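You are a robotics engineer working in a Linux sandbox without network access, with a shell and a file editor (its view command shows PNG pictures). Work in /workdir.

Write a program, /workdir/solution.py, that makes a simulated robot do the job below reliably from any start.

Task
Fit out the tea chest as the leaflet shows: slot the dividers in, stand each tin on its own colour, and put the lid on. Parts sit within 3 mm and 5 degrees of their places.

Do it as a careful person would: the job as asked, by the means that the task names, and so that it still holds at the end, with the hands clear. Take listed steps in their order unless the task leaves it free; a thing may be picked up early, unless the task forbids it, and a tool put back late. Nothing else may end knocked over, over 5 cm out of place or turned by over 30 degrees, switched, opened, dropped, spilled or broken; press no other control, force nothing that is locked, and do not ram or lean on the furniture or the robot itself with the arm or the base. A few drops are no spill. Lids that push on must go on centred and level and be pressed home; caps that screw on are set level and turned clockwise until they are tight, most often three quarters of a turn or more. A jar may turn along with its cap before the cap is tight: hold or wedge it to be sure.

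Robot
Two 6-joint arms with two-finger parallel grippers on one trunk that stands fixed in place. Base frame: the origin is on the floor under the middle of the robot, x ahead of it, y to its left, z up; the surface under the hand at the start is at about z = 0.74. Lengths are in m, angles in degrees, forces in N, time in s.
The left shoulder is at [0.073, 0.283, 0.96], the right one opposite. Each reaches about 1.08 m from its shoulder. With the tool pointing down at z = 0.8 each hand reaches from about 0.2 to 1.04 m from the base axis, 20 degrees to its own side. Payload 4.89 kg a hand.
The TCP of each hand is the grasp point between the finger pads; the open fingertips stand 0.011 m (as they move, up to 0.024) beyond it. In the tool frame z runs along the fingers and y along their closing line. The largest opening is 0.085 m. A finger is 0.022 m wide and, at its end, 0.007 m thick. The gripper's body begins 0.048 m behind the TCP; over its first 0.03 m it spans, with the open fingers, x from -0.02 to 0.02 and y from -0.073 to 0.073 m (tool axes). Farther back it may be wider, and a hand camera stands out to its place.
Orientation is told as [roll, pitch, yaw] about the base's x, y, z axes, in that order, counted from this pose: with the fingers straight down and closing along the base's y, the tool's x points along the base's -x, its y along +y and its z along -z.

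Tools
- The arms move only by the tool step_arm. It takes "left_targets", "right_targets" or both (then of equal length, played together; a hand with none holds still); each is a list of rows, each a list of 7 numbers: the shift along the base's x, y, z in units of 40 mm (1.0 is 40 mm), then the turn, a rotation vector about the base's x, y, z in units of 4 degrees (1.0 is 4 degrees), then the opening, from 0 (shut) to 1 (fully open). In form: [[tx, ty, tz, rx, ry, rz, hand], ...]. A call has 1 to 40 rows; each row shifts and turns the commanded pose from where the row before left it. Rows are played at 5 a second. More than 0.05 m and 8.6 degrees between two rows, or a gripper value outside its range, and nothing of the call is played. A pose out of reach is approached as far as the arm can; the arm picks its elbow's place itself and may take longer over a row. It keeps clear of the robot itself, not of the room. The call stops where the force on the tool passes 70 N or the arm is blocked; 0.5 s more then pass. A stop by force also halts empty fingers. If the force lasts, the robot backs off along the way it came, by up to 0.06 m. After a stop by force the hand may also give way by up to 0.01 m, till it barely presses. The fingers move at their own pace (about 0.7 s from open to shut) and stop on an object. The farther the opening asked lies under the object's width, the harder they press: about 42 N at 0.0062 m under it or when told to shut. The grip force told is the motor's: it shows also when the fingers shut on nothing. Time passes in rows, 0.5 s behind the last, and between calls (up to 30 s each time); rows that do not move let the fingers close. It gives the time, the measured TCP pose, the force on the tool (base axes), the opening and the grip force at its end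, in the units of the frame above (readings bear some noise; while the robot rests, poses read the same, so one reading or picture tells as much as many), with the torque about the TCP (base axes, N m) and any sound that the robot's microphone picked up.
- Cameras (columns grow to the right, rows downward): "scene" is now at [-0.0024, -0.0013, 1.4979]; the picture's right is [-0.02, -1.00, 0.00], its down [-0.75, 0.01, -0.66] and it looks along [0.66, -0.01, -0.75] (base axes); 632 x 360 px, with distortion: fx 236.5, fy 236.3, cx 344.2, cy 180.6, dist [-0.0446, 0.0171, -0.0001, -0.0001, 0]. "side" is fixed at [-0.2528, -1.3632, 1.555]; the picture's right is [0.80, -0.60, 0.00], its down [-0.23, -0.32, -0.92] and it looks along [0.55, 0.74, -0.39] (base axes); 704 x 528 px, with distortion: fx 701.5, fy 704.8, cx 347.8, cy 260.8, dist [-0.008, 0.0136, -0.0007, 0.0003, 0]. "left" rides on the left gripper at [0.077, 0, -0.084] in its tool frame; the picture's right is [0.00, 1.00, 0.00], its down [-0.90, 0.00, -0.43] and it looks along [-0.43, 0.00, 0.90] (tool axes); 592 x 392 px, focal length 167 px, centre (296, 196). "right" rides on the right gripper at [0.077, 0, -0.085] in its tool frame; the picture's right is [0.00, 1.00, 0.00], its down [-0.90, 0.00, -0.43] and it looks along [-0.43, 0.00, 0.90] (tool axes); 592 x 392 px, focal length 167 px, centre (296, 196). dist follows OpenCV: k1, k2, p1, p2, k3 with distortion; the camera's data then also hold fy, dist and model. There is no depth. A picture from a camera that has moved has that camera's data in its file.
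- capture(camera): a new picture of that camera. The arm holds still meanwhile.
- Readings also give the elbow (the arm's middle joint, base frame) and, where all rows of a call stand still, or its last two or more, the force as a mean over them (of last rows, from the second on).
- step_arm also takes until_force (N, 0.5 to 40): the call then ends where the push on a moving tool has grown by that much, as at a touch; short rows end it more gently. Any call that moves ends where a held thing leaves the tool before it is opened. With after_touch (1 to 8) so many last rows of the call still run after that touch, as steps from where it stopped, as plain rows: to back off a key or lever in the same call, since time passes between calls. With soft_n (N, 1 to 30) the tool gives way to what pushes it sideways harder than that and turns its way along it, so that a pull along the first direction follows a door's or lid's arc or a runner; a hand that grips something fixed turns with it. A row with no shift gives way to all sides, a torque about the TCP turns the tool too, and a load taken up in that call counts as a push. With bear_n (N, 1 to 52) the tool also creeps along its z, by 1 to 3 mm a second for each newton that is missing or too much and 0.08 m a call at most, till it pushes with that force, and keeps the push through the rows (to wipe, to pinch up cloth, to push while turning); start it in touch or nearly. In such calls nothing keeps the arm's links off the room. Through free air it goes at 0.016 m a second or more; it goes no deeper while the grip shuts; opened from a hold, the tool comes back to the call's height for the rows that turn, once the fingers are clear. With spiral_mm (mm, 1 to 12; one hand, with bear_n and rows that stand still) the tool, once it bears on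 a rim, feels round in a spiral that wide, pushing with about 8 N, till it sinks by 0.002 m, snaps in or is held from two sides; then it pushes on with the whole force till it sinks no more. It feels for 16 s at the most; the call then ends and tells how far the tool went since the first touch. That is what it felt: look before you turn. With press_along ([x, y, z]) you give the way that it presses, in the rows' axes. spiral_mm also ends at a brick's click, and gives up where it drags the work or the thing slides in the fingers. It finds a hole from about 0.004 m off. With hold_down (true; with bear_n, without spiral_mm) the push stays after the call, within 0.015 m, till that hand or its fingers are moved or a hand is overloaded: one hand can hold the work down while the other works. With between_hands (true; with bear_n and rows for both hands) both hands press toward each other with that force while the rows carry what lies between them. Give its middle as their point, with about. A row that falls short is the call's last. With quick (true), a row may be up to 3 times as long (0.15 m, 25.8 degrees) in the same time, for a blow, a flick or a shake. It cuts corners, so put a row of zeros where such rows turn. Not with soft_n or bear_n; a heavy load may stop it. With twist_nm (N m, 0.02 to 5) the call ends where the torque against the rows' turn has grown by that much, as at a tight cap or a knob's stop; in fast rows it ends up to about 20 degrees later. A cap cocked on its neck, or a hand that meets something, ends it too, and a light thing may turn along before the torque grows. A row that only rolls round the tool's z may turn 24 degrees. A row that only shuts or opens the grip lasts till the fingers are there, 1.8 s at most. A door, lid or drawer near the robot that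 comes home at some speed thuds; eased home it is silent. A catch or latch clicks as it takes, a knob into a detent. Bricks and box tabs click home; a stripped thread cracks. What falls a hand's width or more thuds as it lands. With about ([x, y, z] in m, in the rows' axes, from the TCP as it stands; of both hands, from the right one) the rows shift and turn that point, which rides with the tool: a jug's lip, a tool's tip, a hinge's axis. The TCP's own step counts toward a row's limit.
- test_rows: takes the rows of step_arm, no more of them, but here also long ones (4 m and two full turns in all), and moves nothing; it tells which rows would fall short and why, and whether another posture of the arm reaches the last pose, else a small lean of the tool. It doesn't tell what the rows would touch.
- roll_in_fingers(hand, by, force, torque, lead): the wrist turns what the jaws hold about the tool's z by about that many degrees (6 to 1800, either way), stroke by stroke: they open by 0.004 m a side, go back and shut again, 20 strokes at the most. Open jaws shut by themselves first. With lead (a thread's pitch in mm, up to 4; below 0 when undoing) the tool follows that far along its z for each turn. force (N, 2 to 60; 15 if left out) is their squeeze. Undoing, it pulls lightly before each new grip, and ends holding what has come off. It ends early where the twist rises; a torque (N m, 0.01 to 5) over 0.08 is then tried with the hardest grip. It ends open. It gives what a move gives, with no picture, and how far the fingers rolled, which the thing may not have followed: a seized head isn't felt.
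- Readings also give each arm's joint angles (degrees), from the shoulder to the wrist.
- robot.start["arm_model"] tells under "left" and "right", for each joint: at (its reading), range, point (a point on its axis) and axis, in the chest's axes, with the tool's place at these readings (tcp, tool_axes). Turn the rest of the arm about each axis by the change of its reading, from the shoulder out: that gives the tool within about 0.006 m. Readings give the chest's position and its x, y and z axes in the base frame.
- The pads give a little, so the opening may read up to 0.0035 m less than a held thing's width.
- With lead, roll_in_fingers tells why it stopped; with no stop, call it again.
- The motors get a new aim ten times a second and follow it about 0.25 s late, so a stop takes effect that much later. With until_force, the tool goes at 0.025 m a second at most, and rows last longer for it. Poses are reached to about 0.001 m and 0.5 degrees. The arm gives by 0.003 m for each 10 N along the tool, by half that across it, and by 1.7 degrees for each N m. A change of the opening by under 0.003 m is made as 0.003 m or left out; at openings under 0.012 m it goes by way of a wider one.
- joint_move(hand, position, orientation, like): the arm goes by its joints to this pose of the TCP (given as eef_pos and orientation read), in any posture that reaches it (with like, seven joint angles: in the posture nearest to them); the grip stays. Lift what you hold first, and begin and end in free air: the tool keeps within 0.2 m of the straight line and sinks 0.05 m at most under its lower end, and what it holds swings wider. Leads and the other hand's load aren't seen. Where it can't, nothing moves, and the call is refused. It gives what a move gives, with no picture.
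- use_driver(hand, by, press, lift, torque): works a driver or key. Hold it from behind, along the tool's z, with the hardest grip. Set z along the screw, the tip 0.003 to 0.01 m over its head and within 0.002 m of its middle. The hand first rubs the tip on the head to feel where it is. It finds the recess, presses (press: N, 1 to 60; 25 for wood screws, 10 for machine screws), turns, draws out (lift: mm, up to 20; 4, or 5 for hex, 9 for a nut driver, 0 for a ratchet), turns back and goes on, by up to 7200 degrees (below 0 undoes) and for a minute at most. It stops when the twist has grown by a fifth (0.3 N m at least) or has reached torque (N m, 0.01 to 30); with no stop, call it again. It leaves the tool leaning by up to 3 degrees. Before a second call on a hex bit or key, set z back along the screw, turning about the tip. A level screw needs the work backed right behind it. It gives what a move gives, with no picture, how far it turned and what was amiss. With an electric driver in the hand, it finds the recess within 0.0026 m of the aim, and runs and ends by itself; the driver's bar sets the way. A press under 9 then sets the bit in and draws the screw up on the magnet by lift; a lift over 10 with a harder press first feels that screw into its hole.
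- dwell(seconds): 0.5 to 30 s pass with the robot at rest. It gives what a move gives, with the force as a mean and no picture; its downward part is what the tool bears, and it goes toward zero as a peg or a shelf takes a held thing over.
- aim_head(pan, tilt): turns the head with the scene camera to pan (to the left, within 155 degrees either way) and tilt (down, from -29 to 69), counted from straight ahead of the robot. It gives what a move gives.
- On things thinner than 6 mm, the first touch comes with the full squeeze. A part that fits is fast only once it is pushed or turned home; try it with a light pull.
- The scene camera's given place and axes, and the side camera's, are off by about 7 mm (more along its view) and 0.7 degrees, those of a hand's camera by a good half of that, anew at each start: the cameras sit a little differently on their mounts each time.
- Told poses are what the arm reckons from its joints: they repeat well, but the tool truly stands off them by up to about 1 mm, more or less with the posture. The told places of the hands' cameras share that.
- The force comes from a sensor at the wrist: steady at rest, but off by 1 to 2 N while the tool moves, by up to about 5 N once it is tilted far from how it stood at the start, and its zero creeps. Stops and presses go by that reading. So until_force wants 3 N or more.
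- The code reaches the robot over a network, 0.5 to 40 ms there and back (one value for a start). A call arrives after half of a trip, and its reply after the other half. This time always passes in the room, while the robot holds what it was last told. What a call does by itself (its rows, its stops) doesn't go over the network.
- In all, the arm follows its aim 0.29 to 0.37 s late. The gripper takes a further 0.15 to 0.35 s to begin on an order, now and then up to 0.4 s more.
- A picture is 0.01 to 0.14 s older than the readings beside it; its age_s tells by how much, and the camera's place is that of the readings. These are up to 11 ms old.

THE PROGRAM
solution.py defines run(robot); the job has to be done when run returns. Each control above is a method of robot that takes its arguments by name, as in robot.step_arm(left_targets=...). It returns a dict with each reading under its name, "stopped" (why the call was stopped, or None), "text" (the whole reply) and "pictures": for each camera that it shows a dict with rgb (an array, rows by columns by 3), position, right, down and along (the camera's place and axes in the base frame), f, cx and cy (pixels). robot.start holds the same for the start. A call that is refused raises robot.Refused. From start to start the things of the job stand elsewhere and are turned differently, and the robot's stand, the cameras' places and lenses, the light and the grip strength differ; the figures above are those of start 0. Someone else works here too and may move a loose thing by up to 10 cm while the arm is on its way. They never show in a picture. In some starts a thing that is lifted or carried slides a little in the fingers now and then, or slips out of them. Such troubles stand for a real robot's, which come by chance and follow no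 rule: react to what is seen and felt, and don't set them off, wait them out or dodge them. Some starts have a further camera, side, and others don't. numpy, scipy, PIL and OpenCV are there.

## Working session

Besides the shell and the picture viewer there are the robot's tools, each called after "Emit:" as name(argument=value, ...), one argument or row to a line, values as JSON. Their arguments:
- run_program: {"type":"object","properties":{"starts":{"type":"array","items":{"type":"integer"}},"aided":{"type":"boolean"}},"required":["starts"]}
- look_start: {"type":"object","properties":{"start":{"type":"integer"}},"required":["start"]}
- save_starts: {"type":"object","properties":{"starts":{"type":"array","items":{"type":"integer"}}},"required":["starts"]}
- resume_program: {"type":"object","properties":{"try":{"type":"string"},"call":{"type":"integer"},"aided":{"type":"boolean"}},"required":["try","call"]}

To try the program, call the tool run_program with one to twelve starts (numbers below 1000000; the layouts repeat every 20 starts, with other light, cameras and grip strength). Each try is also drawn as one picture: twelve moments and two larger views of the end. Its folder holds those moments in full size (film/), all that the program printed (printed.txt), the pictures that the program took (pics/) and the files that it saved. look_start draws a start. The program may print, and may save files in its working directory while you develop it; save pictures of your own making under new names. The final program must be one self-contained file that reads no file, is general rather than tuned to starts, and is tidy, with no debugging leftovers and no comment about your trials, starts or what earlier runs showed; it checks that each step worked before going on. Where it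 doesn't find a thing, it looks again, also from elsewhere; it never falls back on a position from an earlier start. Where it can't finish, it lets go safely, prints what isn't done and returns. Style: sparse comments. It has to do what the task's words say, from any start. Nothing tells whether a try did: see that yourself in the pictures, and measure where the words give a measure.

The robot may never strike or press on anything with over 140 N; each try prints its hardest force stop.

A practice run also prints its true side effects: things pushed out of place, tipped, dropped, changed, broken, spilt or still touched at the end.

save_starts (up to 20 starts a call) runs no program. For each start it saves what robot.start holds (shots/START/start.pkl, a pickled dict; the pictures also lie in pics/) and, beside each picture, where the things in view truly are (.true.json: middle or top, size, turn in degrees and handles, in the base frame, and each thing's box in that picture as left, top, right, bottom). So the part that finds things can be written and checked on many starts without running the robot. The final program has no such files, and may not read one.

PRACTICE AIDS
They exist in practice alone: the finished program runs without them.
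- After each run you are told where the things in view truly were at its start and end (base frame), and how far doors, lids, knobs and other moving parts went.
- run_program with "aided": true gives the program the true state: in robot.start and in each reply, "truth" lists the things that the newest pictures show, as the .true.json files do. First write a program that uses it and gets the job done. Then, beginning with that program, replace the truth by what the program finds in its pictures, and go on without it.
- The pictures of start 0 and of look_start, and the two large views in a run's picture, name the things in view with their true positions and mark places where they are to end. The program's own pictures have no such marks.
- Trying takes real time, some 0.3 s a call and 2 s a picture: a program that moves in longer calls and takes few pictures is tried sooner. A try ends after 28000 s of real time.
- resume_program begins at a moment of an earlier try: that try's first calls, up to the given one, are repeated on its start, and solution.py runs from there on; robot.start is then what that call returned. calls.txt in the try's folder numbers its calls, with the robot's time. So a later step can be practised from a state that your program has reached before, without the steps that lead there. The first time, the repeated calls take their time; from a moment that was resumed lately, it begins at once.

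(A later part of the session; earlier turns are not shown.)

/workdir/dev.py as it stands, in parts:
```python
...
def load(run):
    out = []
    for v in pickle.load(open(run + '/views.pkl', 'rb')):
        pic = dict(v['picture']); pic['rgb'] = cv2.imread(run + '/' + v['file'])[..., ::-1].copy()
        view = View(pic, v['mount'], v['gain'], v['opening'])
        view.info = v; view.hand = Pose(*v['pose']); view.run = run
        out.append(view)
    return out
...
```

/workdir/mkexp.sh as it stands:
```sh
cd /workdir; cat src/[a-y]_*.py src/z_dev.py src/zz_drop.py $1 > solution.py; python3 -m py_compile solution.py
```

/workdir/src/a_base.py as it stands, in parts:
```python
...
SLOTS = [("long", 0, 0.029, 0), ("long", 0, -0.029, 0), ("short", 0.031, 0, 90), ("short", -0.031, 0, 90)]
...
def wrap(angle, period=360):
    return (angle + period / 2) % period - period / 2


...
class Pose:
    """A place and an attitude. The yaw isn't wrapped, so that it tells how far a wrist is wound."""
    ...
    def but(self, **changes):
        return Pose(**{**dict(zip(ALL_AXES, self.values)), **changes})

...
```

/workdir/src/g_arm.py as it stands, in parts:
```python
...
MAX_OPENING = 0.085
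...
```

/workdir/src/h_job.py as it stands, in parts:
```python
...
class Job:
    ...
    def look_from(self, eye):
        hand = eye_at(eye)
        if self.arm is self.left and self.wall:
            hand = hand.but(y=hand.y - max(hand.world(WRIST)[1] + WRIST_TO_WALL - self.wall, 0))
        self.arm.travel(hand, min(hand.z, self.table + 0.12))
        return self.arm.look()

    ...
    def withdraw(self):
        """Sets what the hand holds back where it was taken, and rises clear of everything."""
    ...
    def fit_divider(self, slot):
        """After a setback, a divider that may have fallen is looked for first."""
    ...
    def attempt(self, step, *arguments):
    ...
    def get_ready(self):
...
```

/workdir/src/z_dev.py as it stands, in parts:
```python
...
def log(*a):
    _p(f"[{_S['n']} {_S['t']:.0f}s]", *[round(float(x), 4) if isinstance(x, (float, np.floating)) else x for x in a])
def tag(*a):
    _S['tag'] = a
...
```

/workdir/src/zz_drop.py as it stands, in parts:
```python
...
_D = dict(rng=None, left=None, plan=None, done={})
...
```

```bash
cd /workdir; sed -n 470,880p src/h_job.py; cat src/z_dev.py src/zz_drop.py exp_div2.py
```

```text
            self.note_tins(views[-1], eye.but(x=x + 0.05), 0.3)
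            if tea in self.tins:
                break
        return views

    def see_tin(self, view, tea, near, half):
        for tin in search_discs(view, near, half) + [near]:
            if tea in teas_like(top_colour(view, tin)):
                tin, support = fit_pose([view], tin_model, tin, ("x", "y"), (3, 2, 2))
                read, tin, match = identify(view, tin, self.names)
                log("tin", tea, read, tin, support, match)
                if read == tea and support > 0.5 and match > 0.75:
                    return tin
        return None

    def look_at_tin(self, tea, tin):
        """The tin's pose and a view from straight above it, if it stands near this pose."""
        tag("tin first", tea)
        self.arm.asked_opening = TIN_OPENING
        for _ in range(3):
            if tin is None:
                break
            view, near = self.look_from(tin.but(yaw=-90).raised(0.205)), tin
            self.note_tins(view, near, 0.13)
            tin = self.see_tin(view, tea, near, 0.11)
            if tin and tin.apart(near) < 0.015:
                self.tins[tea] = tin
                return tin, view
        return None

    def find_tin(self, tea):
        """Looks where the tin was seen last, then all about, then for its paint alone, in case it has fallen."""
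        found = self.look_at_tin(tea, self.tins.get(tea))
        if found:
            return found
        last = self.tins.pop(tea, Pose(self.chest.x, self.chest.y + 0.25))
        views = self.survey_tins(tea)
        found = self.look_at_tin(tea, self.tins.get(tea))
        if found:
            return found
        blot = search_paint(views, tea, self.chest, last.but(z=self.table + TIN_RADIUS))
        log("NOTE blot", blot)
        if blot:
            found = self.look_at_tin(tea, blot.but(z=self.table)) or self.look_at_tin(tea, self.raise_tin(tea, blot))
        if found:
            return found
        raise Setback(f"the {tea} tin isn't to be seen standing")

    def tins_beside(self, tin):
        return [other for tea, other in self.tins.items() if tea not in self.teas and 0.038 < other.apart(tin) < 0.2]

    def plan_grip(self, tea, tin):
        """The hand's pose at the tin and its turn on the way to the cell, with room for the fingers and the forearm."""
        cell = cell_pose(self.chest, tea)
        placed = [cell_pose(self.chest, other) for other in self.teas]
        others = placed + self.tins_beside(tin)
        best, best_cost = None, np.inf
        for pitch in (0, 6, -6, 12, -12, 18, -18, 25, -25):
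            for yaw in range(-MAX_YAW, MAX_YAW + 1, 5):
                grasp = Pose(tin.x, tin.y, tin.z + TIN_HEIGHT + 0.005 + 0.00015 * abs(pitch), yaw, pitch)
                cost = abs(pitch) * 3 + abs(yaw) / 4 + 5e4 * max(0.005 - finger_room(grasp, TIN_OPENING, others), 0)
                if grasp.world(WRIST)[1] > self.wall - WRIST_TO_WALL:
                    continue
                for left_over in (0, 20, -20, 45, -45, 90, -90):
                    if cost + 10 * abs(left_over) >= best_cost:
                        break
                    release = cell.but(yaw=wrap(yaw + cell.yaw - tin.yaw + left_over), pitch=pitch)
                    total = cost + 10 * abs(left_over) + abs(release.yaw) / 4
                    total += 2e5 * max(0.003 - finger_room(release, CELL_OPENING, placed), 0)
                    if abs(release.yaw) <= MAX_YAW and total < best_cost:
                        best, best_cost = (grasp, release.yaw - yaw), total
        if best is None:
            raise Trouble(f"the {tea} tin stands too near the wall")
        log("grip", *best, best_cost)
        return best

    def grip_tin(self, tea, grasp):
        self.arm.move(grasp.raised(0.026), rest=1)
        if self.arm.feel(grasp, force=6):
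            raise Setback(f"the fingers met something beside the {tea} tin")
        if not self.arm.grip(2 * TIN_RADIUS - 0.001, 0.004):
            raise Setback(f"the fingers missed the {tea} tin")

    def release_tin(self, tea, release):
        """Lowers the held tin to the floor of its cell and lets go; returns the hand's pose there."""
        arm = self.arm
        arm.feel(release.raised(0.002), force=5, stride=0.005)
        if arm.pose.z - release.z > 0.02:
            raise Setback(f"the {tea} tin doesn't go into its cell")
        arm.move(release.but(z=arm.pose.z + 0.001))
        arm.feel(arm.aim.raised(-0.012), force=4, stride=0.002)
        log("short of home", arm.pose.z - release.z)
        released = arm.pose.but(z=release.z)
        arm.set_opening(CELL_OPENING)
        arm.move(arm.aim.raised(0.03), stride=0.015, rest=0)
        return released

    def move_tin(self, tea):
        """Takes the tin from where it stands to its cell; returns the pose in which the hand let go."""
        arm, (tin, above) = self.arm, self.find_tin(tea)
        grasp, spin = self.plan_grip(tea, tin)
        tag("tin pre", tea)
        arm.travel(grasp.raised(0.032), self.table + 0.105)
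        view = arm.look()
        again = self.see_tin(view, tea, tin, 0.11)
        if again is None or not agree(again, tin, 0.006, 5):
            if again:
                self.tins[tea] = again
            raise Setback(f"the {tea} tin has been moved")
        grip = ~tin * grasp
        tin = fit_pose([above, view], tin_model, tin, ("x", "y", "z"), (3, 2, 2))[0]
        log("tin joint", tin)
        self.grip_tin(tea, tin * grip)
        held = (~arm.pose * tin).but(y=0)
        turn = tin.yaw + spin - self.chest.yaw

        def release():
            return Pose(*arm.lead) * cell_pose(self.chest, tea) * Pose(yaw=turn) * ~held

        tag("tin hover", tea)
        self.hover(lambda: release().raised(CARRY - FLOOR), lambda hand: tin_boxes(hand * held), 0.002)
        arm.move(release().raised(0.066))
        return self.release_tin(tea, release())

    def stand_tin(self, tea):
        """Stands the tin in its cell, then takes it again just as it was let go till it is in the middle."""
        self.teas = [other for other in self.teas if other != tea]
        hand = self.move_tin(tea)
        self.teas.append(tea)
        self.tins[tea] = cell_pose(self.chest, tea)
        for limit, trust in ((0.0016, 0.4), (0.0016, 0), (0.002, 0), (0.0024, 0)):
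            tag("tin check", tea)
            view, cell = self.look_down_on_chest(), cell_pose(self.chest, tea)
            tin = self.see_tin(view, tea, cell, 0.012)
            log("check", tea, tin and (~cell * tin).but(yaw=wrap(tin.yaw - cell.yaw)))
            if tin and agree(tin, cell, 0.0035, 2):
                self.arm.lead += trust * (cell.place - tin.place)
            if tin and agree(tin, cell, limit, limit * 1600):
                return
            if tin is None or not agree(tin, cell, 0.005, 10):
                break
            self.arm.travel(hand.raised(0.03), self.table + 0.105)
            self.grip_tin(tea, hand)
            held = ~self.arm.pose * tin.but(yaw=cell.yaw + wrap(tin.yaw - cell.yaw))
            self.arm.move(hand.raised(0.004), stride=0.004, rest=0)
            hand = self.release_tin(tea, cell * ~held)
        self.tins[tea] = tin or cell
        raise Setback(f"the {tea} tin isn't in the middle of its cell")

    def misplaced_tins(self):
        tag("tin audit")
        view, misplaced = self.look_down_on_chest(), []
        for tea in TEAS:
            cell = cell_pose(self.chest, tea)
            tin = self.see_tin(view, tea, cell, 0.012)
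            log("audit", tea, tin and (~cell * tin).but(yaw=wrap(tin.yaw - cell.yaw)))
            if tin is None or not agree(tin, cell, 0.0026, 4.5):
                self.tins[tea] = tin or cell
                misplaced.append(tea)
        return misplaced

    # ------------------------------------------------------------ a tin that has fallen

    def measure_fallen(self, tea, near):
        tag("fallen", tea)
        self.arm.asked_opening = MAX_OPENING
        around = ((-0.06, -0.06, 0), (0.02, -0.09, 0), (0.08, 0.04, -90), (0, 0, -90), (-0.08, 0.05, -90))
        views = [self.look_from(Pose(min(near.x + dx, 0.76), near.y + dy, self.table + 0.21, yaw))
                 for dx, dy, yaw in around]
        self.note_tins(views[3], near, 0.13)
        tin, score = fit_fallen(views, tea, self.chest, near)
        ends = [(end, band_shows(views, end)) for end in (tin, tin * Pose(roll=180))]
        log("NOTE fallen", tin, score, ends[0][1], ends[1][1])
        if score < 0.25 and best_of(ends)[1] < 5:
            raise Setback(f"the {tea} tin isn't to be seen")
        self.tins[tea] = Pose(tin.x, tin.y, self.table + 0.003)
        return best_of(ends)[0]

    def plan_turn(self, tin, room):
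        """How to take a fallen tin and set it down on bare table: the hand's two poses and the width in between."""
        floor = self.floor_box()
        boxes = self.solids() + [floor, self.leaflet_box(tin)]
        boxes += [part for other in self.tins_beside(tin) for part in tin_boxes(other)]
        plans = []
        for grip, width in tin_grips():
            hand = Pose.of(tin.world(grip.place), tin.axes @ grip.axes, 0)
            low, high = PITCH_RANGE if tin.apart(room) < 0.05 and abs(hand.yaw + 90) < 30 else (-26, 26)
            if (abs(hand.yaw) > MAX_YAW or abs(hand.roll) > 20 or not low < hand.pitch < high
                    or hand.world(WRIST)[1] > self.wall - WRIST_TO_WALL):
                continue
            release, points = set_down(~grip, room), hand_points(width + TIN_PLAY)
            gap = min(clearance(hand.world(points), boxes), clearance(release.world(points), [floor]))
            merit = 60 * (release * ~grip).axes[2, 2] + 2e4 * min(gap, 0.005) + 1e3 * min(gap, 0.012)
            merit -= 800 * np.linalg.norm(grip.place) + 0.004 * (hand.pitch ** 2 + release.pitch ** 2) + abs(hand.roll)
            plans.append((hand, release, width, gap, merit - abs(hand.yaw - release.yaw) / 30))
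        if not plans or best_of(plans)[3] < -0.003:
            raise Trouble("there is no room for the fingers beside it")
        log("NOTE turn", *best_of(plans))
        return best_of(plans)[:3]

    def raise_tin(self, tea, near):
        """Carries a tin that lies or leans to bare table and turns it there till it stands; returns that place."""
        arm = self.arm
        tag("room")
        room, free = search_room(self.look_from(Pose(0.34, 0.12, self.table + 0.3)), self.table)
        log("NOTE room", room, free)
        if free < 0.04:
            raise Trouble("there is no bare table to turn it on")
        for _ in range(4):
            tin = self.measure_fallen(tea, near)
            if tin.apart(room) < 0.05 and tin.axes[2, 2] > 0.9:
                break
            hand, release, width = self.plan_turn(tin, room)
            arm.asked_opening = width + TIN_PLAY
            arm.travel(hand.raised(0.06), self.table + 0.15)
            if arm.feel(hand, force=7) and arm.pose.z - hand.z > 0.005:
                raise Setback(f"the fingers met something beside the {tea} tin")
            if not arm.grip(width - 0.001, 0.005):
                raise Setback(f"the fingers missed the {tea} tin")
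            self.tins[tea] = room
            height = max(hand.z + 0.05, self.table + 0.13)
            arm.move(hand.but(z=height), release.but(z=height), release.raised(0.015))
            arm.feel(release.raised(-0.01), force=5, stride=0.003)
            arm.set_opening(width + TIN_PLAY)
            arm.move(arm.aim.but(z=height), stride=0.015, rest=0)
            near = room.raised(TIN_RADIUS)
            if (release * ~hand * tin).axes[2, 2] > 0.9:
                break
        return room

    # ------------------------------------------------------------ the lid

    def find_lid(self):
        """Notes the lid's pose, be it on its tray or on the chest; returns a view from above it."""
        tag("find lid")
        for view, near in self.right_views():
            rough, score = best_of([search_lid(view, near, 0.2, [self.chest_box()]),
                                    search_lid(view, self.chest.raised(RIM), 0.2)])
            log("rough lid", rough, score)
            if score < 0.25:
                continue
            view = self.look_from(Pose(rough.x - 0.05, rough.y, rough.z + 0.26))
            guesses = [search_lid(view, rough.but(z=self.table + level), 0.05)[0]
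                       for level in (TRAY_FLOOR, 0.025, 0.045)]
            lid, support = measure_lid([view], guesses + [guess * Pose(yaw=90) for guess in guesses])
            log("lid", lid, support)
            if support > 0.7:
                self.lid = lid
                return view
        raise Setback("the lid isn't to be seen")

    def take_lid(self, above, goal):
        """Takes the lid by its knob, with the wrist's turn toward the goal shared out; returns its pose in the hand."""
        arm = self.arm
        grip = Pose(z=KNOB_TOP + 0.003, yaw=-wrap(goal.yaw - self.lid.yaw, 180) / 2 - self.lid.yaw)
        arm.asked_opening = 0.05
        tag("lid pre")
        arm.travel((self.lid * grip).raised(0.035), self.table + 0.15)
        lid, support = measure_lid([above, arm.look()], [self.lid])
        log("lid", lid, support)
        if support < 0.65:
            raise Setback("the lid has been moved")
        arm.move(lid * grip.raised(0.026), rest=1)
        if arm.feel(lid * grip, force=6):
            raise Setback("the fingers met something beside the knob")
        if not arm.grip(0.023, 0.006):
            raise Setback("the fingers missed the knob")
        held = ~arm.pose * lid
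        arm.move(arm.aim.raised(0.02), stride=0.007, rest=0)
        return held

    def lower_lid(self, hand, force):
        arm = self.arm
        arm.move(hand.raised(0.035), stride=0.01)
        arm.feel(hand.raised(-0.01), force=force, stride=0.003)
        log("short of home", arm.pose.z - hand.z)
        arm.set_opening(0.05)
        arm.move(arm.aim.raised(0.04), stride=0.015, rest=0)

    def lid_is_home(self):
        """Presses on the knob, whose height tells whether the lid is down all round."""
        arm, seat = self.arm, turned_like(self.chest, self.lid).raised(SHOULDER)
        log("check lid", ~seat * self.lid)
        if not agree(self.lid, seat, 0.003, 2):
            return False
        knob = Pose(self.lid.x, self.lid.y, seat.z + KNOB_TOP + tip_depth(0))
        arm.asked_opening = 0.004
        arm.move(knob.raised(0.025))
        arm.feel(knob.raised(-0.008), force=15, stride=0.003)
        high = arm.pose.z - knob.z
        log("NOTE knob", high)
        arm.move(knob.raised(0.05), rest=0)
        return abs(high) < 0.0025

    def put_lid_on(self):
        arm, above = self.arm, self.find_lid()
        self.lid_rest = self.lid_rest or self.lid
        held = self.take_lid(above, self.chest)

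        def seat():
            return turned_like(self.chest, arm.pose * held).raised(SHOULDER)

        tag("lid hover")
        for _ in range(3):
            view = self.hover(lambda: seat().but(z=self.table + CARRY) * ~held,
                              lambda hand: lid_walls(hand * held), 0.003)
            expected = arm.pose * held
            lid, support = measure_lid([view], [expected * Pose(yaw=turn) for turn in (0, -12, 12)])
            log("in hand", ~expected * lid, support)
            if support < 0.6:
                raise Setback("the lid isn't to be seen in the hand")
            held = ~arm.pose * lid
            if agree(lid, expected, 0.003, 2):
                break
        self.lower_lid(seat() * ~held, 20)
        tag("lid check")
        view = self.look_from(Pose(self.chest.x - 0.06, self.chest.y, self.table + 0.26))
        self.lid, support = measure_lid([view], [self.chest.raised(SHOULDER)])
        if support < 0.7 or not self.lid_is_home():
            raise Setback("the lid doesn't sit home")

    def close_chest(self):
        """After a mishap, the lid is laid back where it lay, so that the tins can be seen to first."""
        self.work_with(self.right)
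        if self.lid_rest:
            above = self.find_lid()
            if self.lid_is_home():
                return
            if self.lid.apart(self.lid_rest) > 0.05:
                held = self.take_lid(above, self.lid_rest)
                hand = turned_like(self.lid_rest, self.arm.pose * held) * ~held
                self.arm.travel(hand.raised(0.04), self.table + CARRY + 0.02 - held.z)
                self.lower_lid(hand, 6)
            self.stand_tins([])
            self.work_with(self.right)
        self.look_down_on_chest()
        self.put_lid_on()

    # ------------------------------------------------------------ all of it

    def attempt(self, step, *arguments):
        for _ in range(5):
            try:
                return step(*arguments)
            except Setback as setback:
                log("SETBACK", setback)
                print(f"Setback: {setback}.")
                last = setback
                self.withdraw()
        raise Trouble(last)

    def get_ready(self):
        self.left.move(self.left.aim.but(y=min(self.left.aim.y, 0.3)), rest=0)
        self.park(self.right)
        self.spot_chest()
        self.attempt(self.calibrate)
        self.wall = self.attempt(self.find_wall)
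        self.work_with(self.right)
        self.attempt(self.calibrate)

    def stand_tins(self, misplaced):
        self.work_with(self.left)
        self.attempt(self.look_down_on_chest)
        for _ in range(3):
            for tea in misplaced:
                try:
                    self.attempt(self.stand_tin, tea)
                except Trouble as trouble:
                    print(f"The {tea} tin has to wait: {trouble}.")
                    self.withdraw()
            misplaced = self.attempt(self.misplaced_tins)
            if not misplaced:
                return
        self.teas = [tea for tea in self.teas if tea not in misplaced]
        raise Trouble("not all tins stay in their places")

    def run(self):
        self.get_ready()
        for slot in SLOTS:
            self.attempt(self.fit_divider, slot)
        self.stand_tins(list(TEAS))
        self.attempt(self.close_chest)
        self.closed = True
        self.park(self.right)

    def give_up(self, reason):
        left_over = [f"a {slot[0]} divider" for slot in SLOTS if slot not in self.slots]
        left_over += [f"the {tea} tin" for tea in TEAS if tea not in self.teas] + ["the lid"] * (not self.closed)
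        print(f"Stopped: {reason}. Not in place: {', '.join(left_over) or 'nothing'}.")
        try:
            self.withdraw()
            self.park(self.arm)
        except (Trouble, self.robot.Refused) as trouble:
            print(f"The hand isn't clear: {trouble}.")


def run(robot):
    job = Job(robot)
    try:
        job.run()
    except (Trouble, robot.Refused) as trouble:
        job.give_up(trouble)


# ======================= practice only =======================
import pickle as _pickle, traceback as _tb, time as _time
np.set_printoptions(precision=4, suppress=True, linewidth=200)
Pose.__repr__ = lambda p: "<%.1f %.1f %.1f | %.1f %.1f %.1f>" % (*(p.place * 1000), *p.values[3:])
_S = dict(views=[], n=0, truth={}, t=0, last=None, tag=('calib',), out=[], multi={})
def _p(*a):
    _S['out'].append(' '.join(str(x) for x in a))
def log(*a):
    _p(f"[{_S['n']} {_S['t']:.0f}s]", *[round(float(x), 4) if isinstance(x, (float, np.floating)) else x for x in a])
def tag(*a):
    _S['tag'] = a
def truth(name):
    ts = [t for k, v in _S['multi'].items() if k.startswith(name) or k.endswith(name) for t in v]
    return [Pose(*t['centre'][:2], t['foot_top_z'][0], t['yaw']) for t in ts]
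class _Spy:
    def __init__(s, r): s._r, s.start, s.Refused = r, r.start, r.Refused; s._truth(r.start)
    def _truth(s, o):
        ts = o.get('truth') or []
        for k in {t['name'] for t in ts}:
            _S['multi'][k] = [t for t in ts if t['name'] == k]
        for t in ts:
            k = t['name']; v = (t['centre'], t['yaw'], t['tilt'])
            olds = _S['truth'].setdefault(k, [])
            if any(np.linalg.norm(np.subtract(old[0], v[0])) < 0.0018 and abs(old[1] - v[1]) < 2 for old in olds): continue
            if _S['n']: _p('      TRUTH', k, v)
            if 'divider' not in k: olds.clear()
            olds.append(v)
        if ts: _S['last'] = ts
    def __getattr__(s, name):
        def call(**kw):
            o = getattr(s._r, name)(**kw); _S['n'] += 1; _S['t'] = o.get('time_s', _S['t'])
            if name == 'step_arm':
                h = 'left' if 'left_targets' in kw else 'right'
                known = ('time_s', 'left_', 'right_', 'chest', 'head', 'stops so far', 'left joints allow', 'right joints allow')
                extra = [l[:230].replace('the force on the tool changed by as much as was asked; the commanded pose now lies on the row\'s line, as far along as the tool got', 'TOUCH') for l in o['text'].split('\n') if not l.startswith(known)]
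                _p(f"   {_S['n']} {h[0]} {len(kw[h+'_targets'])}r", o[h+'_eef_pos'], o[h+'_orientation'], 'w', o[h+'_width'], o[h+'_gripper_force'], 'F', o[h+'_wrist_force'], o[h+'_wrist_torque'], *extra)
            s._truth(o)
            return o
        return call
_look = Arm.look
def _look2(self):
    v = _look(self)
    name = f"w{_S['n']:03d}_{self.side[0]}.png"
    cv2.imwrite(name, v.picture['rgb'][..., ::-1])
    _S['views'].append(dict(n=_S['n'], file=name, side=self.side, picture={k: x for k, x in v.picture.items() if k != 'rgb'}, mount=self.mount, gain=self.gain, opening=self.opening, pose=self.pose.values, truth=_S['last'], tag=_S['tag']))
    return v
Arm.look = _look2
_run = run
def run(robot):
    t0 = _time.process_time()
    try: _run(_Spy(robot))
    except Exception: _p(_tb.format_exc()); print(_tb.format_exc().strip().split('\n')[-1][:150])
    finally:
        _pickle.dump(_S['views'], open('views.pkl', 'wb'))
        open('log.txt', 'w').write('\n'.join(_S['out']) + '\n')
        print('END calls', _S['n'], 'cpu', round(_time.process_time() - t0))
_play = Arm.play
def _play2(self, poses, **k):
    r = _play(self, poses, **k)
    d = (self.pose.values - self.aim.values) * [1000, 1000, 1000, 1, 1, 1]; d[3] = wrap(d[3])
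    for i in range(len(_S['out']) - 1, -1, -1):
        if _S['out'][i].startswith(f"   {_S['n']} "): _S['out'][i] += ' ERR ' + ' '.join('%.1f' % a for a in d); break
    return r
Arm.play = _play2

def _inhand(arm):
    best = None
    for t in _S['last'] or []:
        if any(w in t['name'] for w in ('tin', 'divider', 'lid')):
            p = ~arm.pose * Pose(*t['centre'], t['yaw'])
            if np.linalg.norm(p.place) < 0.07 and (best is None or np.linalg.norm(p.place) < np.linalg.norm(best[0].place)): best = p, t
    return best
_play3 = Arm.play
def _play4(self, poses, **k):
    r = _play3(self, poses, **k)
    if self.asked_opening == 0:
        b = _inhand(self)
        _p('        HELD', b and (b[1]['name'], b[0], 'tilt', b[1]['tilt']))
    return r
Arm.play = _play4

# ======================= practice only: made-up drops =======================
_D = dict(rng=None, left=None, plan=None, done={})
_grip0 = Arm.grip
def _grip1(self, width, tolerance):
    ok = _grip0(self, width, tolerance)
    key = _D.get('key')
    if ok and key is not None and _D['plan'](key) and not _D['done'].get(key):
        _D['done'][key] = True
        _D['left'] = _D['rng'].uniform(*_D.get('early',(3, 10)))
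        log('NOTE drop planned', key, _D['left'])
    return ok
Arm.grip = _grip1
class _Dropper:
    def __init__(s, r): s._r, s.start, s.Refused = r, r.start, r.Refused
    def __getattr__(s, name):
        def call(**kw):
            if name == 'step_arm' and _D['left'] is not None:
                h = 'left' if 'left_targets' in kw else 'right'
                rows = [list(r) for r in kw[h + '_targets']]
                if rows[0][6] > 0: _D['left'] = None
                elif _D['left'] < len(rows) + 2.5:
                    k = min(int(_D['left']), len(rows)); _D['left'] = None
                    rows = (rows + [[0] * 7 for _ in range(4)])[:min(k + 3, 40)]
                    for r in rows[k:]: r[6] = (_D['w'] + 0.007) / 0.085
                    kw[h + '_targets'] = rows
                    o = dict(getattr(s._r, name)(**kw)); o['stopped'] = 'the held thing left the tool'
                    return o
                else: _D['left'] -= len(rows) + 2.5
            o = getattr(s._r, name)(**kw)
            if name == 'step_arm': _D['w'] = o[('left' if 'left_targets' in kw else 'right') + '_width']
            return o
        return call
_run2 = run
def run(robot):
    _D['rng'] = np.random.default_rng(int(abs(robot.start['left_eef_pos'][0]) * 1e4 + robot.start['pictures']['scene']['rgb'].mean() * 100) + SEED)
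    _run2(_Dropper(robot))
_attempt0 = Job.attempt
def _attempt1(self, step, *a):
    if step.__name__ in ('fit_divider', 'stand_tin', 'close_chest'): _D['key'] = (step.__name__, *a)
    return _attempt0(self, step, *a)
Job.attempt = _attempt1
SEED = 3
_D['early'] = (22, 75)
_D['plan'] = lambda key: True
def _exp(self):
    self.get_ready()
    for slot in SLOTS:
        self.attempt(self.fit_divider, slot)
        log('NOTE fitted', slot)
    self.work_with(self.right); tag('x'); self.look_down_on_chest()
Job.run = _exp
print = lambda *a: None
```

```bash
cd /workdir; cat t38.py; cat dnote.py; cat dev.py; cat t36.py; ls runs | tail -30; cat mont.py
```

```text
from dev import *
vs=load('runs/026_start14'); L=[v for v in vs if v.info['tag'][0]=='lying']
for k in range(12,len(L),4):
    V=L[k:k+4]; chest=truths(V[0],'tea chest')[0]
    lid=[t for v in vs for t in truths(v,'glazed lid')][-1]
    boxes=walls(chest,CHEST_HALF,.014,RIM)+chest_boxes(chest,SLOTS[:3])+[box(lid,*LID_HALF,LID_HEIGHT)]
    p,s=fit_lying(V,'short',Pose(.67,-.12,.74),boxes)
    print(p,s,[notches_show(V,'short',p*Pose(yaw=y),boxes) for y in (0,180)],[(t['centre'],t['yaw'],t['tilt']) for t in V[0].info['truth'] if 'short' in t['name']])
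import sys,re,pickle
for run in sys.argv[1:]:
    print('==',run); V=pickle.load(open(run+'/views.pkl','rb'))
    for l in open(run+'/log.txt'):
        if 'search chest' in l: continue
        if 'NOTE' in l or 'SETBACK' in l or 'Error' in l or re.search(r'\] divider <',l) or ('stopped' in l and 'TOUCH' not in l and 'left the tool' not in l):
            l=re.sub(r"drop planned \('fit_divider', \('(\w+)'.*\) ",r'drop \1 ',l)
            T=''
            if 'NOTE lying' in l:
                n=int(l[1:].split()[0]); vs=[v for v in V if v['n']<=n][-4:]; k=vs[-1]['tag'][1]
                T={(*t['centre'],t['yaw'],t['tilt']) for v in vs for t in v['truth'] or [] if k+' div' in t['name'] and not(t['centre'][2] in(.76,.764) and t['tilt']<1)}
            print(l.rstrip()[:200].replace('NOTE ','').replace(' 0.0 0.0>','>'), T)
import glob, pickle, cv2, numpy as np, sys, json
G = {}
src = ''.join(open(f).read() for f in sorted(glob.glob('/workdir/src/[a-y]_*.py')))
exec(compile(src, 'sol', 'exec'), globals())
np.set_printoptions(precision=4, suppress=True, linewidth=200)
Pose.__repr__ = lambda p: "<%.1f %.1f %.1f | %.1f %.1f %.1f>" % (*(p.place * 1000), *p.values[3:])
def log(*a): pass
def load(run):
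    out = []
    for v in pickle.load(open(run + '/views.pkl', 'rb')):
        pic = dict(v['picture']); pic['rgb'] = cv2.imread(run + '/' + v['file'])[..., ::-1].copy()
        view = View(pic, v['mount'], v['gain'], v['opening'])
        view.info = v; view.hand = Pose(*v['pose']); view.run = run
        out.append(view)
    return out
def truths(view, name):
    return [Pose(*t['centre'][:2], t['foot_top_z'][0], t['yaw']) for t in view.info['truth'] or [] if name in t['name']]
def ray(view, u, v):
    p = view.picture
    xy = np.array([(u - p['cx'] + .5) / p['f'], (v - p['cy'] + .5) / p.get('fy', p['f'])]); x0 = xy.copy()
    if p.get('dist') is not None:
        for _ in range(20):
            r2 = (xy ** 2).sum(); xy = x0 / (1 + p['dist'][0] * r2 + p['dist'][1] * r2 ** 2)
    return np.r_[xy, 1] @ view.axes
def onz(view, u, v, z):
    d = ray(view, u, v); return view.eye + d * (z - view.eye[2]) / d[2]
def start(s): return pickle.load(open(f'/workdir/shots/{s}/start.pkl', 'rb'))
def run_names(vs):
  cal=[v for v in vs if v.info['tag'][0]=='calib' and v.info['side']=='left']
  later=[v for v in vs if v.info['tag'][0].startswith('tin')]
  for v in cal: v.remount(later[0].info['mount'])
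  chest=fit_pose(cal[:5],chest_model(),truths(cal[0],'tea chest')[0],('x','y','z','yaw'))[0]
  return read_patches(cal[:5],chest)
from t33 import *
import time
C=pickle.load(open('v/cases.pkl','rb')); _L={}
def get(c):
    if c['run'] not in _L: _L.clear(); _L[c['run']]={v.info['n']:v for v in load(c['run'])}
    d={**c,**{k:None if c[k] is None else Pose(*c[k]) for k in('near','chest','lid','taken','true')}}
    d['views']=[_L[c['run']][n] for n in c['views']]
    chest=d['chest']
    st=[(Pose(*t['centre'][:2],.744,t['yaw']),t['name'].split()[0]) for t in c['ts'] if t is not c['t'] and abs(t['centre'][2]-.76)<.001 and t['tilt']<10]
    d['boxes']=walls(chest,CHEST_HALF,.014,RIM)+chest_boxes(chest,c['slots'])[4:]+[box(d['lid'],*LID_HALF,LID_HEIGHT)]+[divider_box(*s) for s in st]
    return d
if __name__=='__main__':
  part=int(sys.argv[1])
  for i,c in enumerate(C):
    if i%2!=part: continue
    d=get(c); t0=time.time(); near=d['near'].but(z=.74)
    pose,score=fit_lying(d['views'],d['kind'],near,d['boxes'])
    n=[notches_show(d['views'],d['kind'],pose*Pose(yaw=y),d['boxes']) for y in (0,180)]
    E=edge_rectangle(UP*.002,(DIVIDER_LENGTH[d['kind']]/2,.016),count=24,part=.9)
    sup=np.mean([Sighting(v,E,pose,2.5,d['boxes']).support(pose) for v in d['views']])
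    print(i,c['run'][5:],d['kind'],'tilt',c['t']['tilt'],'err',d['true'] and (~d['true']*pose).but(yaw=wrap(pose.yaw-d['true'].yaw,180)),'score %.2f sup %.2f notch %.2f %.2f  %.0fs'%(score,sup,*n,time.time()-t0), '' if d['true'] else pose,flush=True)
026_start8
027_start1
027_start11
027_start14
027_start16
027_start18
027_start7
028_start13
028_start17
028_start2
028_start9
029_start52
029_start53
029_start54
029_start55
030_start100
030_start101
030_start102
030_start103
030_start104
030_start105
030_start106
030_start107
030_start108
030_start109
031_start0
031_start12
031_start15
031_start6
031_start9
import sys,cv2,numpy as np
# mont.py out cols scale rot files...
out,cols,sc,rot=sys.argv[1],int(sys.argv[2]),float(sys.argv[3]),int(sys.argv[4])
ims=[]
for f in sys.argv[5:]:
    im=cv2.imread(f)
    if rot: im=im[::-1,::-1].copy()
    im=cv2.resize(im,None,fx=sc,fy=sc,interpolation=cv2.INTER_CUBIC if sc>1 else cv2.INTER_AREA)
    cv2.putText(im,f.split('/')[-1][:-4],(5,20),0,.6,(0,255,255),1)
    ims.append(im)
H=max(i.shape[0] for i in ims);W=max(i.shape[1] for i in ims)
ims=[cv2.copyMakeBorder(i,0,H-i.shape[0],0,W-i.shape[1],0) for i in ims]
while len(ims)%cols: ims.append(np.zeros_like(ims[0]))
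cv2.imwrite(out,np.vstack([np.hstack(ims[i:i+cols]) for i in range(0,len(ims),cols)]))
```

```bash
cd /workdir; python3 dnote.py runs/031_* | cut -c1-260
```

```text
== runs/031_start0
[31 72s] divider <671.9 -200.6 743.1 | 0.1> 0.863 0.2166 
[34 78s] drop long 23.9248 
[38 84s] SETBACK a part slipped out of the right hand 
[51 104s] lying <625.9 -98.0 791.4 | 11.7 4.7 90.6> 0.2593 0.2519 {(0.626, -0.103, 0.799, 8.0, 0)}
[53 123s] divider <624.0 -103.6 775.4 | 8.0> 0.8293 0.2738 
[70 153s] fitted ('long', 0, 0.029, 0) 
[74 167s] divider <672.1 -172.9 743.1 | 0.1> 0.8125 0.2491 
[78 174s] drop long 41.1569 
[84 183s] SETBACK a part slipped out of the right hand 
[96 201s] lying <672.7 -44.2 745.3 | 212.4 -19.2 -15.0> 0.2033 0.0681 {(0.615, -0.062, 0.782, 9.0, 11)}
[106 249s] SETBACK no long divider is to be seen 
[117 274s] lying <673.0 -48.7 742.2 | 27.5 19.9 17.9> 0.2125 0.0424 {(0.615, -0.062, 0.782, 9.0, 11)}
[125 321s] SETBACK no long divider is to be seen 
[137 347s] lying <675.4 -44.5 737.8 | 208.9 -19.7 -8.7> 0.2255 0.0802 {(0.615, -0.062, 0.782, 9.0, 11)}
[145 393s] SETBACK no long divider is to be seen 
[155 416s] lying <671.4 -43.9 742.8 | 33.1 20.8 15.6> 0.1515 0.0155 {(0.615, -0.062, 0.782, 9.0, 11)}
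[164 462s] SETBACK no long divider is to be seen 
== runs/031_start12
[34 79s] divider <647.9 -172.3 743.9 | 1.9> 0.9545 0.2356 
[37 85s] drop long 59.4827 
[46 98s] SETBACK a part slipped out of the right hand 
[58 119s] lying <638.7 178.7 759.2 | 81.0 11.3 -11.8> 0.2045 0.0481 {(0.6, 0.003, 0.782, 87.0, 11)}
[64 151s] divider <649.1 -200.3 743.9 | 1.9> 0.9773 0.2472 
[87 192s] divider not home 
[96 207s] divider not home 
[119 244s] divider not home 
[120 246s] SETBACK the long divider doesn't go into its slots 
[133 270s] lying <638.1 -202.5 760.5 | 1.0 1.3 79.9> 0.2023 0.2748 {(0.593, -0.001, 0.769, 82.0, 90)}
[139 302s] divider <639.4 -200.1 743.9 | 1.9> 1.0 0.4431 
[153 328s] divider not home 
[163 346s] divider not home 
[173 364s] divider not home 
[175 368s] SETBACK the long divider doesn't go into its slots 
[188 393s] lying <621.1 68.9 788.0 | -91.7 23.3 65.6> 0.1571 0.0287 {(0.598, -0.007, 0.77, 79.0, 90)}
[194 426s] divider <637.1 -200.6 743.9 | 2.0> 1.0 0.5291 
[206 450s] divider not home 
[216 468s] divider not home 
[226 486s] divider not home 
[227 488s] SETBACK the long divider doesn't go into its slots 
[240 513s] lying <623.8 73.4 777.6 | 267.4 23.0 56.0> 0.1767 0.0369 {(0.6, -0.012, 0.77, 76.0, 90)}
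[244 539s] divider <634.1 -200.7 743.9 | 2.1> 1.0 0.3772 
[257 564s] divider not home 
[267 580s] divider not home 
[278 599s] divider not home 
[279 601s] SETBACK the long divider doesn't go into its slots 
== runs/031_start15
[32 76s] divider <692.1 -206.3 743.0 | -20.7> 0.863 0.1143 
[35 82s] drop long 58.2645 
[42 95s] SETBACK a part slipped out of the right hand 
[53 114s] lying <706.9 62.8 742.9 | 89.0 14.9 50.7> 0.1098 0.0133 {(0.692, -0.014, 0.782, 89.0, 11)}
[57 149s] divider <682.1 -232.5 743.0 | -20.6> 0.9846 0.1377 
[77 187s] divider not home 
[105 245s] divider not home 
[129 298s] divider not home 
[130 300s] SETBACK the long divider doesn't go into its slots 
[144 326s] lying <674.0 -19.7 767.9 | 80.5 11.7 -2.6> 0.4607 0.2766 {(0.675, -0.02, 0.769, 80.0, 92)}
[144 326s] pinch <682.2 34.9 778.1 | 80.5 11.7 -2.6> 
[170 390s] fitted ('long', 0, 0.029, 0) 
[178 412s] divider <680.3 -231.8 743.0 | -20.1> 0.9538 0.1208 
[181 418s] drop long 31.4642 
[185 426s] SETBACK a part slipped out of the right hand 
[196 444s] lying <824.6 -11.3 741.1 | 91.1 0.1 -4.4> 0.4753 0.1684 {(0.826, -0.012, 0.742, 90.0, 90)}
[196 444s] pinch <822.0 40.7 762.3 | -88.9 -0.1 4.4> 
[199 464s] pinch touch 0.0178 
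[200 466s] drag <824.6 -11.3 741.1 | -88.9> <822.3 108.6 741.1 | -88.9> 
[205 483s] SETBACK the right arm fell short of its aim 
== runs/031_start6
[36 79s] divider <660.4 -173.2 743.7 | 1.8> 0.875 0.2097 
[39 85s] drop long 22.2142 
[41 90s] SETBACK a part slipped out of the right hand 
[51 104s] lying <726.5 5.4 794.1 | 93.7 3.2 95.6> 0.1123 0.1284 {(0.725, 0.007, 0.799, -84.0, 0)}
[56 139s] divider <661.4 -201.5 743.7 | 1.8> 0.8409 0.2013 
[73 174s] fitted ('long', 0, 0.029, 0) 
[82 213s] SETBACK no long divider is to be seen 
[92 237s] lying <788.4 13.9 741.0 | 96.4 -0.1 -4.4> 0.3446 0.1335 {(0.789, 0.015, 0.742, -84.0, 90)}
[92 237s] pinch <781.0 65.4 762.4 | -83.6 0.1 4.4> 
[94 258s] pinch touch 0.0016 
[96 261s] drop long 28.7783 
[98 268s] SETBACK a part slipped out of the right hand 
[111 287s] lying <638.6 33.8 773.1 | 232.2 13.3 12.8> 0.6809 0.548 {(0.638, 0.035, 0.775, 52.0, 77)}
[111 287s] pinch <601.0 -7.1 781.4 | 52.2 -13.3 -12.8> 
[142 363s] fitted ('long', 0, -0.029, 0) 
[149 380s] divider <661.6 -229.3 743.7 | 1.8> 1.0 0.4653 
[152 386s] drop short 43.895 
[158 396s] SETBACK a part slipped out of the right hand 
[169 412s] lying <639.0 -57.8 782.3 | 185.8 -1.6 -1.7> 0.6724 0.9749 {(0.639, -0.057, 0.783, 6.0, 90)}
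[169 412s] pinch <587.9 -63.6 805.0 | 5.8 1.6 1.7> 
[198 482s] fitted ('short', 0.031, 0, 90) 
[203 492s] divider <662.1 -257.5 743.7 | 1.7> 0.8636 0.4074 
[209 499s] divider <662.5 -257.3 743.7 | 1.9> 0.9659 0.3832 
[213 506s] drop short 64.8214 
[221 521s] SETBACK a part slipped out of the right hand 
[234 540s] lying <625.0 30.4 787.7 | 5.1 7.1 -81.2> 0.2011 0.0813 {(0.624, 0.03, 0.787, 6.0, 9)}
[236 549s] divider <624.8 28.8 771.7 | 6.1> 0.6582 0.1366 
[256 583s] fitted ('short', -0.031, 0, 90) 
== runs/031_start9
[32 74s] divider <634.4 -168.6 743.5 | -0.7> 0.6875 0.2123 
[35 80s] drop long 62.922 
[42 93s] SETBACK a part slipped out of the right hand 
[54 113s] lying <733.3 1.3 764.1 | 263.6 -0.4 -75.1> 0.0053 0.0786 {(0.682, -0.007, 0.782, 84.0, 12)}
[60 150s] divider <633.6 -196.4 743.5 | -0.4> 0.8125 0.1928 
[79 184s] divider not home 
[99 218s] divider not home 
[108 236s] divider not home 
[109 238s] SETBACK the long divider doesn't go into its slots 
[123 264s] lying <676.9 -8.2 768.0 | 78.5 11.9 -1.4> 0.7605 0.5339 {(0.677, -0.008, 0.769, 79.0, 90)}
[123 264s] pinch <687.3 46.0 778.1 | 78.5 11.9 -1.4> 
[161 346s] divider not home 
[177 375s] fitted ('long', 0, 0.029, 0) 
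[182 393s] divider <629.9 -196.5 743.5 | -0.3> 0.7188 0.2449 
[185 399s] drop long 57.7287 
[192 412s] SETBACK a part slipped out of the right hand 
[205 433s] lying <694.2 191.9 748.9 | 87.0 -2.0 18.2> 0.1545 0.0074 {(0.564, 0.02, 0.799, 85.0, 0)}
[213 482s] SETBACK no long divider is to be seen 
[224 502s] lying <689.8 186.3 758.0 | 90.6 -1.1 27.5> 0.112 0.0257 {(0.564, 0.02, 0.799, 85.0, 0)}
[234 548s] SETBACK no long divider is to be seen 
[244 570s] lying <695.1 192.1 748.4 | 90.0 -3.5 21.9> 0.1235 0.0135 {(0.564, 0.02, 0.799, 85.0, 0)}
[255 621s] SETBACK no long divider is to be seen 
[266 644s] lying <686.8 119.4 762.3 | 98.6 -16.8 29.8> 0.1189 0.0119 {(0.564, 0.02, 0.799, 85.0, 0)}
[278 697s] SETBACK no long divider is to be seen 
```

```bash
cd /workdir; cat > t41.py <<'E'
from dev import *
cases=[('031_start0',51),('031_start0',96),('031_start12',58),('031_start12',133),('031_start12',188),('031_start15',53),('031_start6',51),('031_start6',234),('031_start9',54),('031_start9',205)]
if __name__=='__main__':
  for k,part in enumerate((cases[1:3]+cases[3:4],cases[5:7]+cases[9:])):
    rows=[]
    for r,n in part:
        vs=[v for v in load('runs/'+r) if v.info['n']<=n][-4:]
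        rows.append(np.hstack([cv2.resize(np.clip(v.rgb[:300,96:496,::-1]*1.4,0,255).astype(np.uint8),None,fx=1.1,fy=1.1) for v in vs]))
    cv2.imwrite(f'v/up{k}.png',np.vstack(rows))
E
python3 t41.py
```

```text
(no output)
```

View /workdir/v/up0.png

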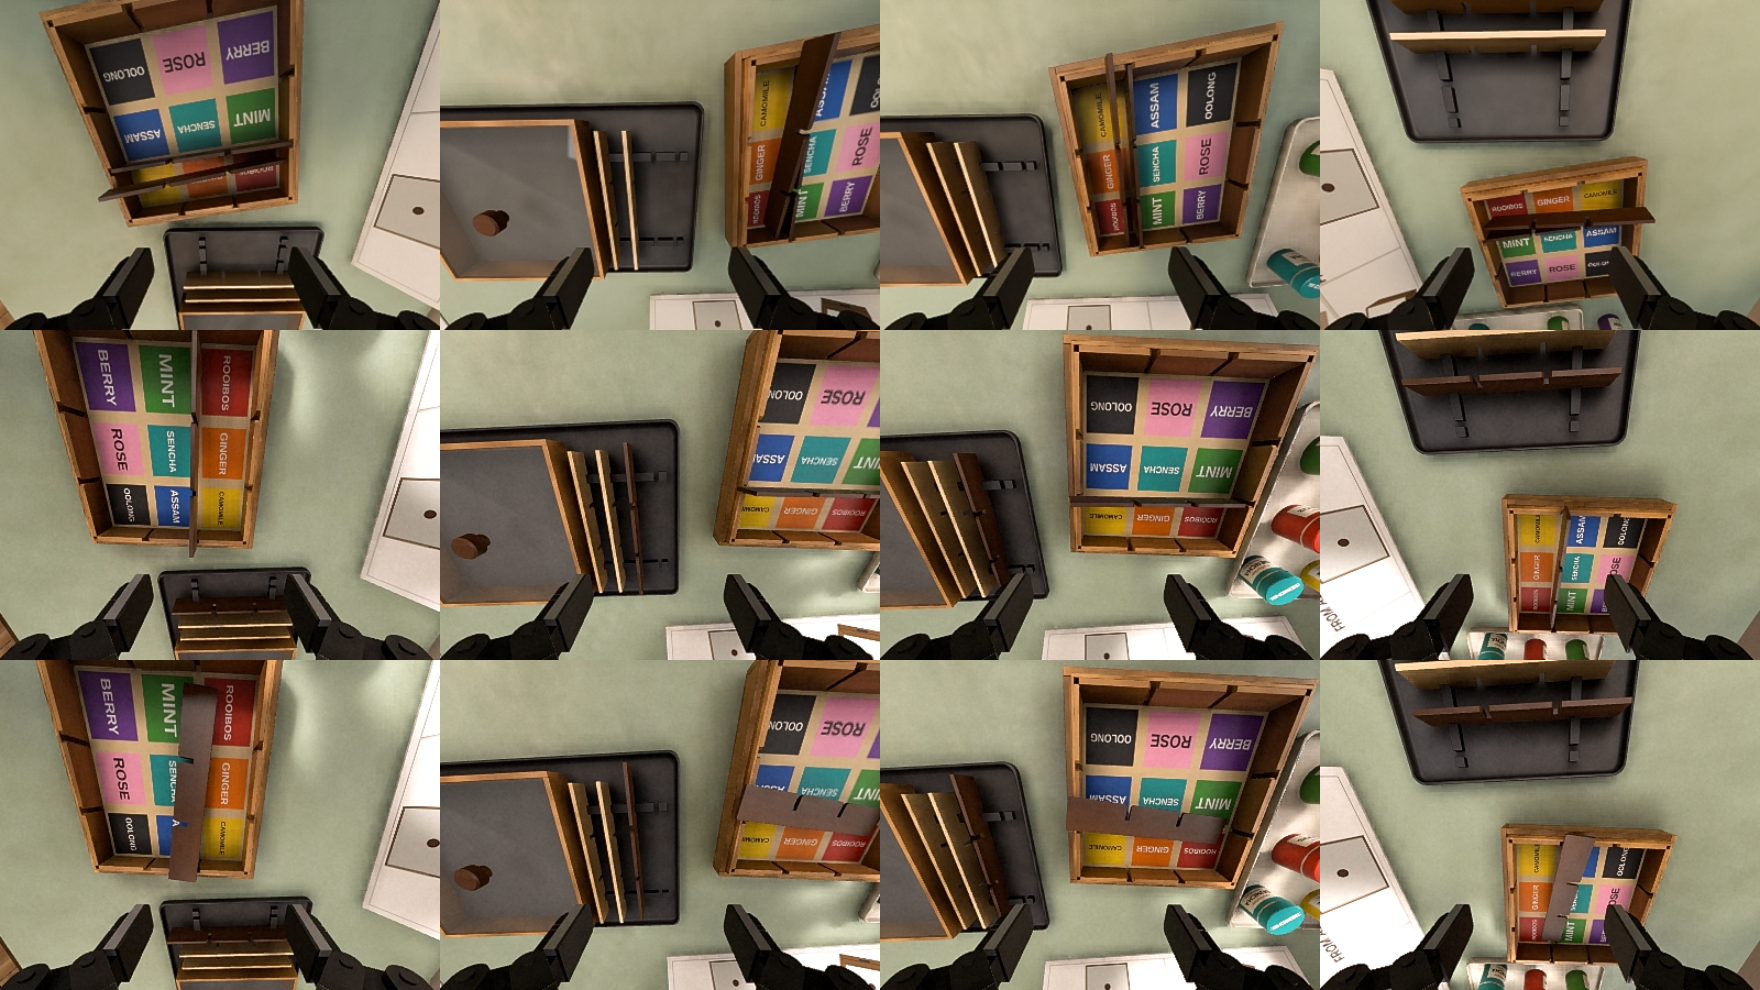

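View /workdir/v/up1.png

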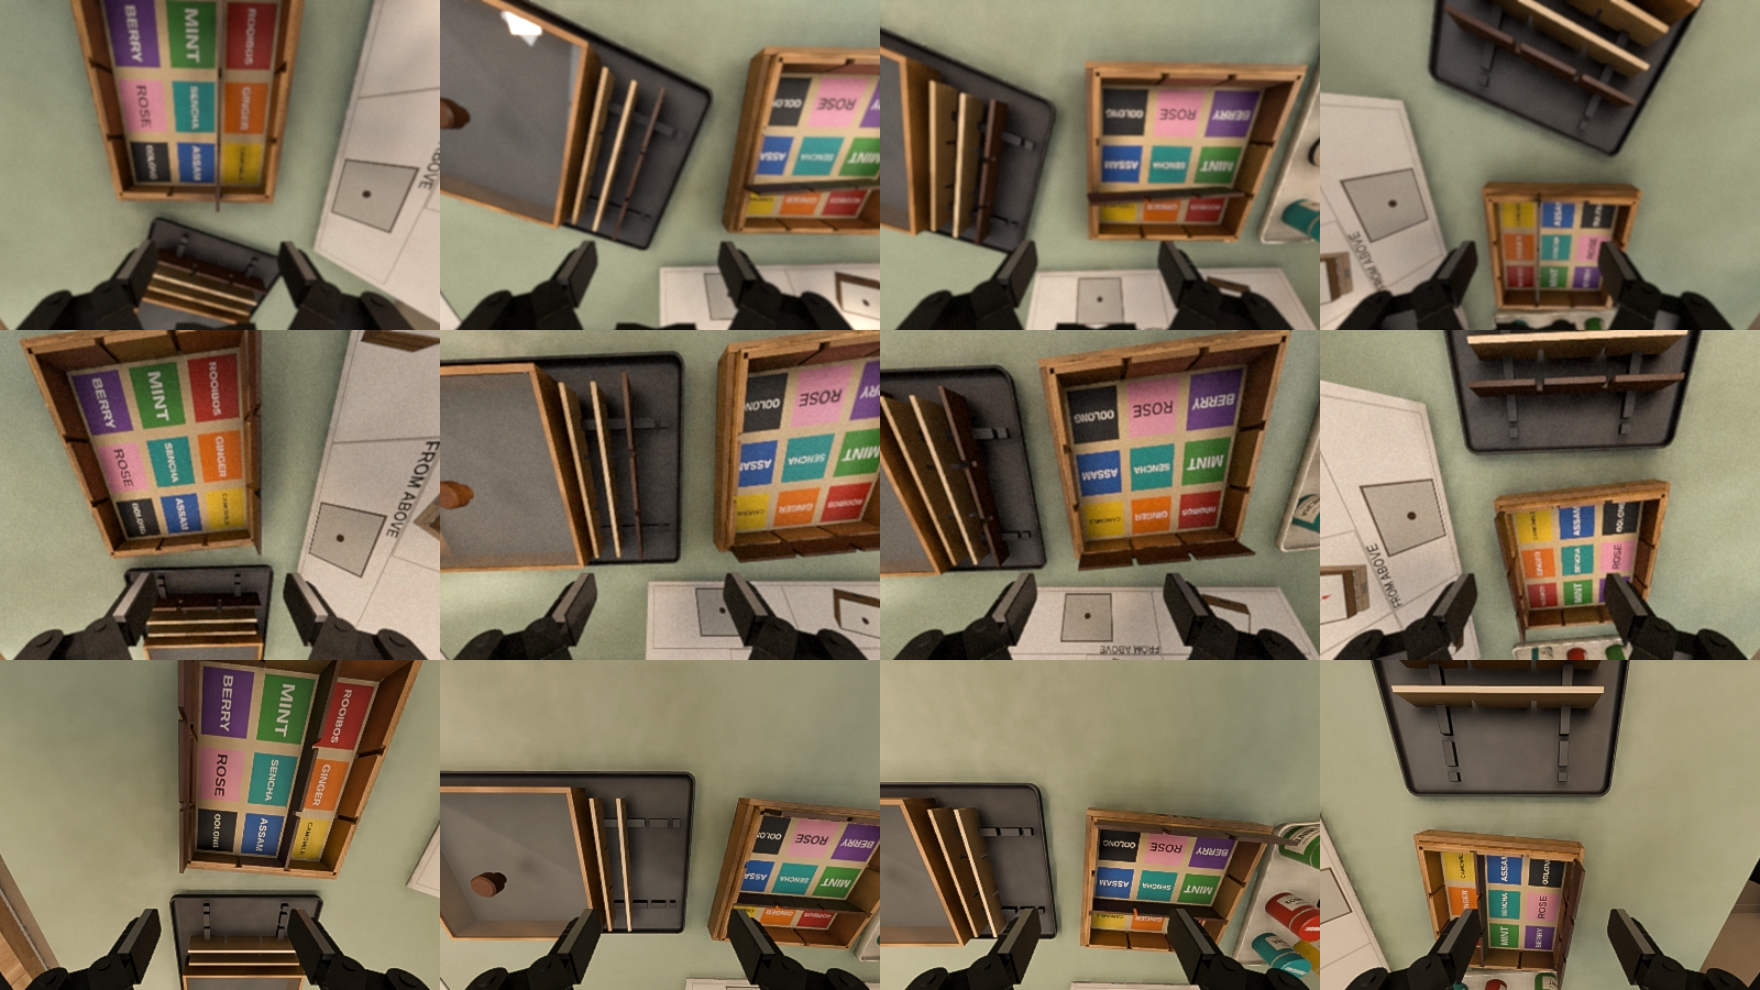

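```bash
cd /workdir; cat > exp_up.py <<'E'
SEED = 5
_D['early'] = (20, 75)
def _exp(self):
    self.get_ready()
    rng = _D['rng']; k = int(rng.choice([0, 0, 1, 1, 2, 3]))
    _D['plan'] = lambda key: key[1] == SLOTS[k]
    for slot in SLOTS[:k]:
        self.attempt(self.fit_divider, slot)
    slot = SLOTS[k]; _D['key'] = ('fit_divider', slot)
    try:
        self.fit_divider(slot)
        return
    except Slip:
        hand = self.arm.pose
        log('NOTE slip', k, hand, self.chest)
        tag('at', slot[0], k, hand.values, self.chest.values, self.lid and self.lid.values)
        self.withdraw()
    self.arm.asked_opening = MAX_OPENING
    base = Pose(hand.x, hand.y, self.table, wrap(hand.yaw, 180))
    for dx, dy, h in ((-0.05, 0.1, 0.21), (-0.05, -0.1, 0.21), (-0.07, 0, 0.22)):
        self.look_from(base * Pose(dx, dy, h))
    near = base.but(yaw=0)
    for dx, dy, yaw in ((0, 0.09, -90), (-0.06, -0.09, 0), (-0.07, 0.02, 0), (0, -0.06, 90), (-0.1, 0.08, -40), (-0.1, -0.08, 40)):
        self.look_from(Pose(near.x + dx, near.y + dy, near.z + 0.24, yaw))
Job.run = _exp
print = lambda *a: None
E
sh mkexp.sh exp_up.py
```

```text
(no output)
```

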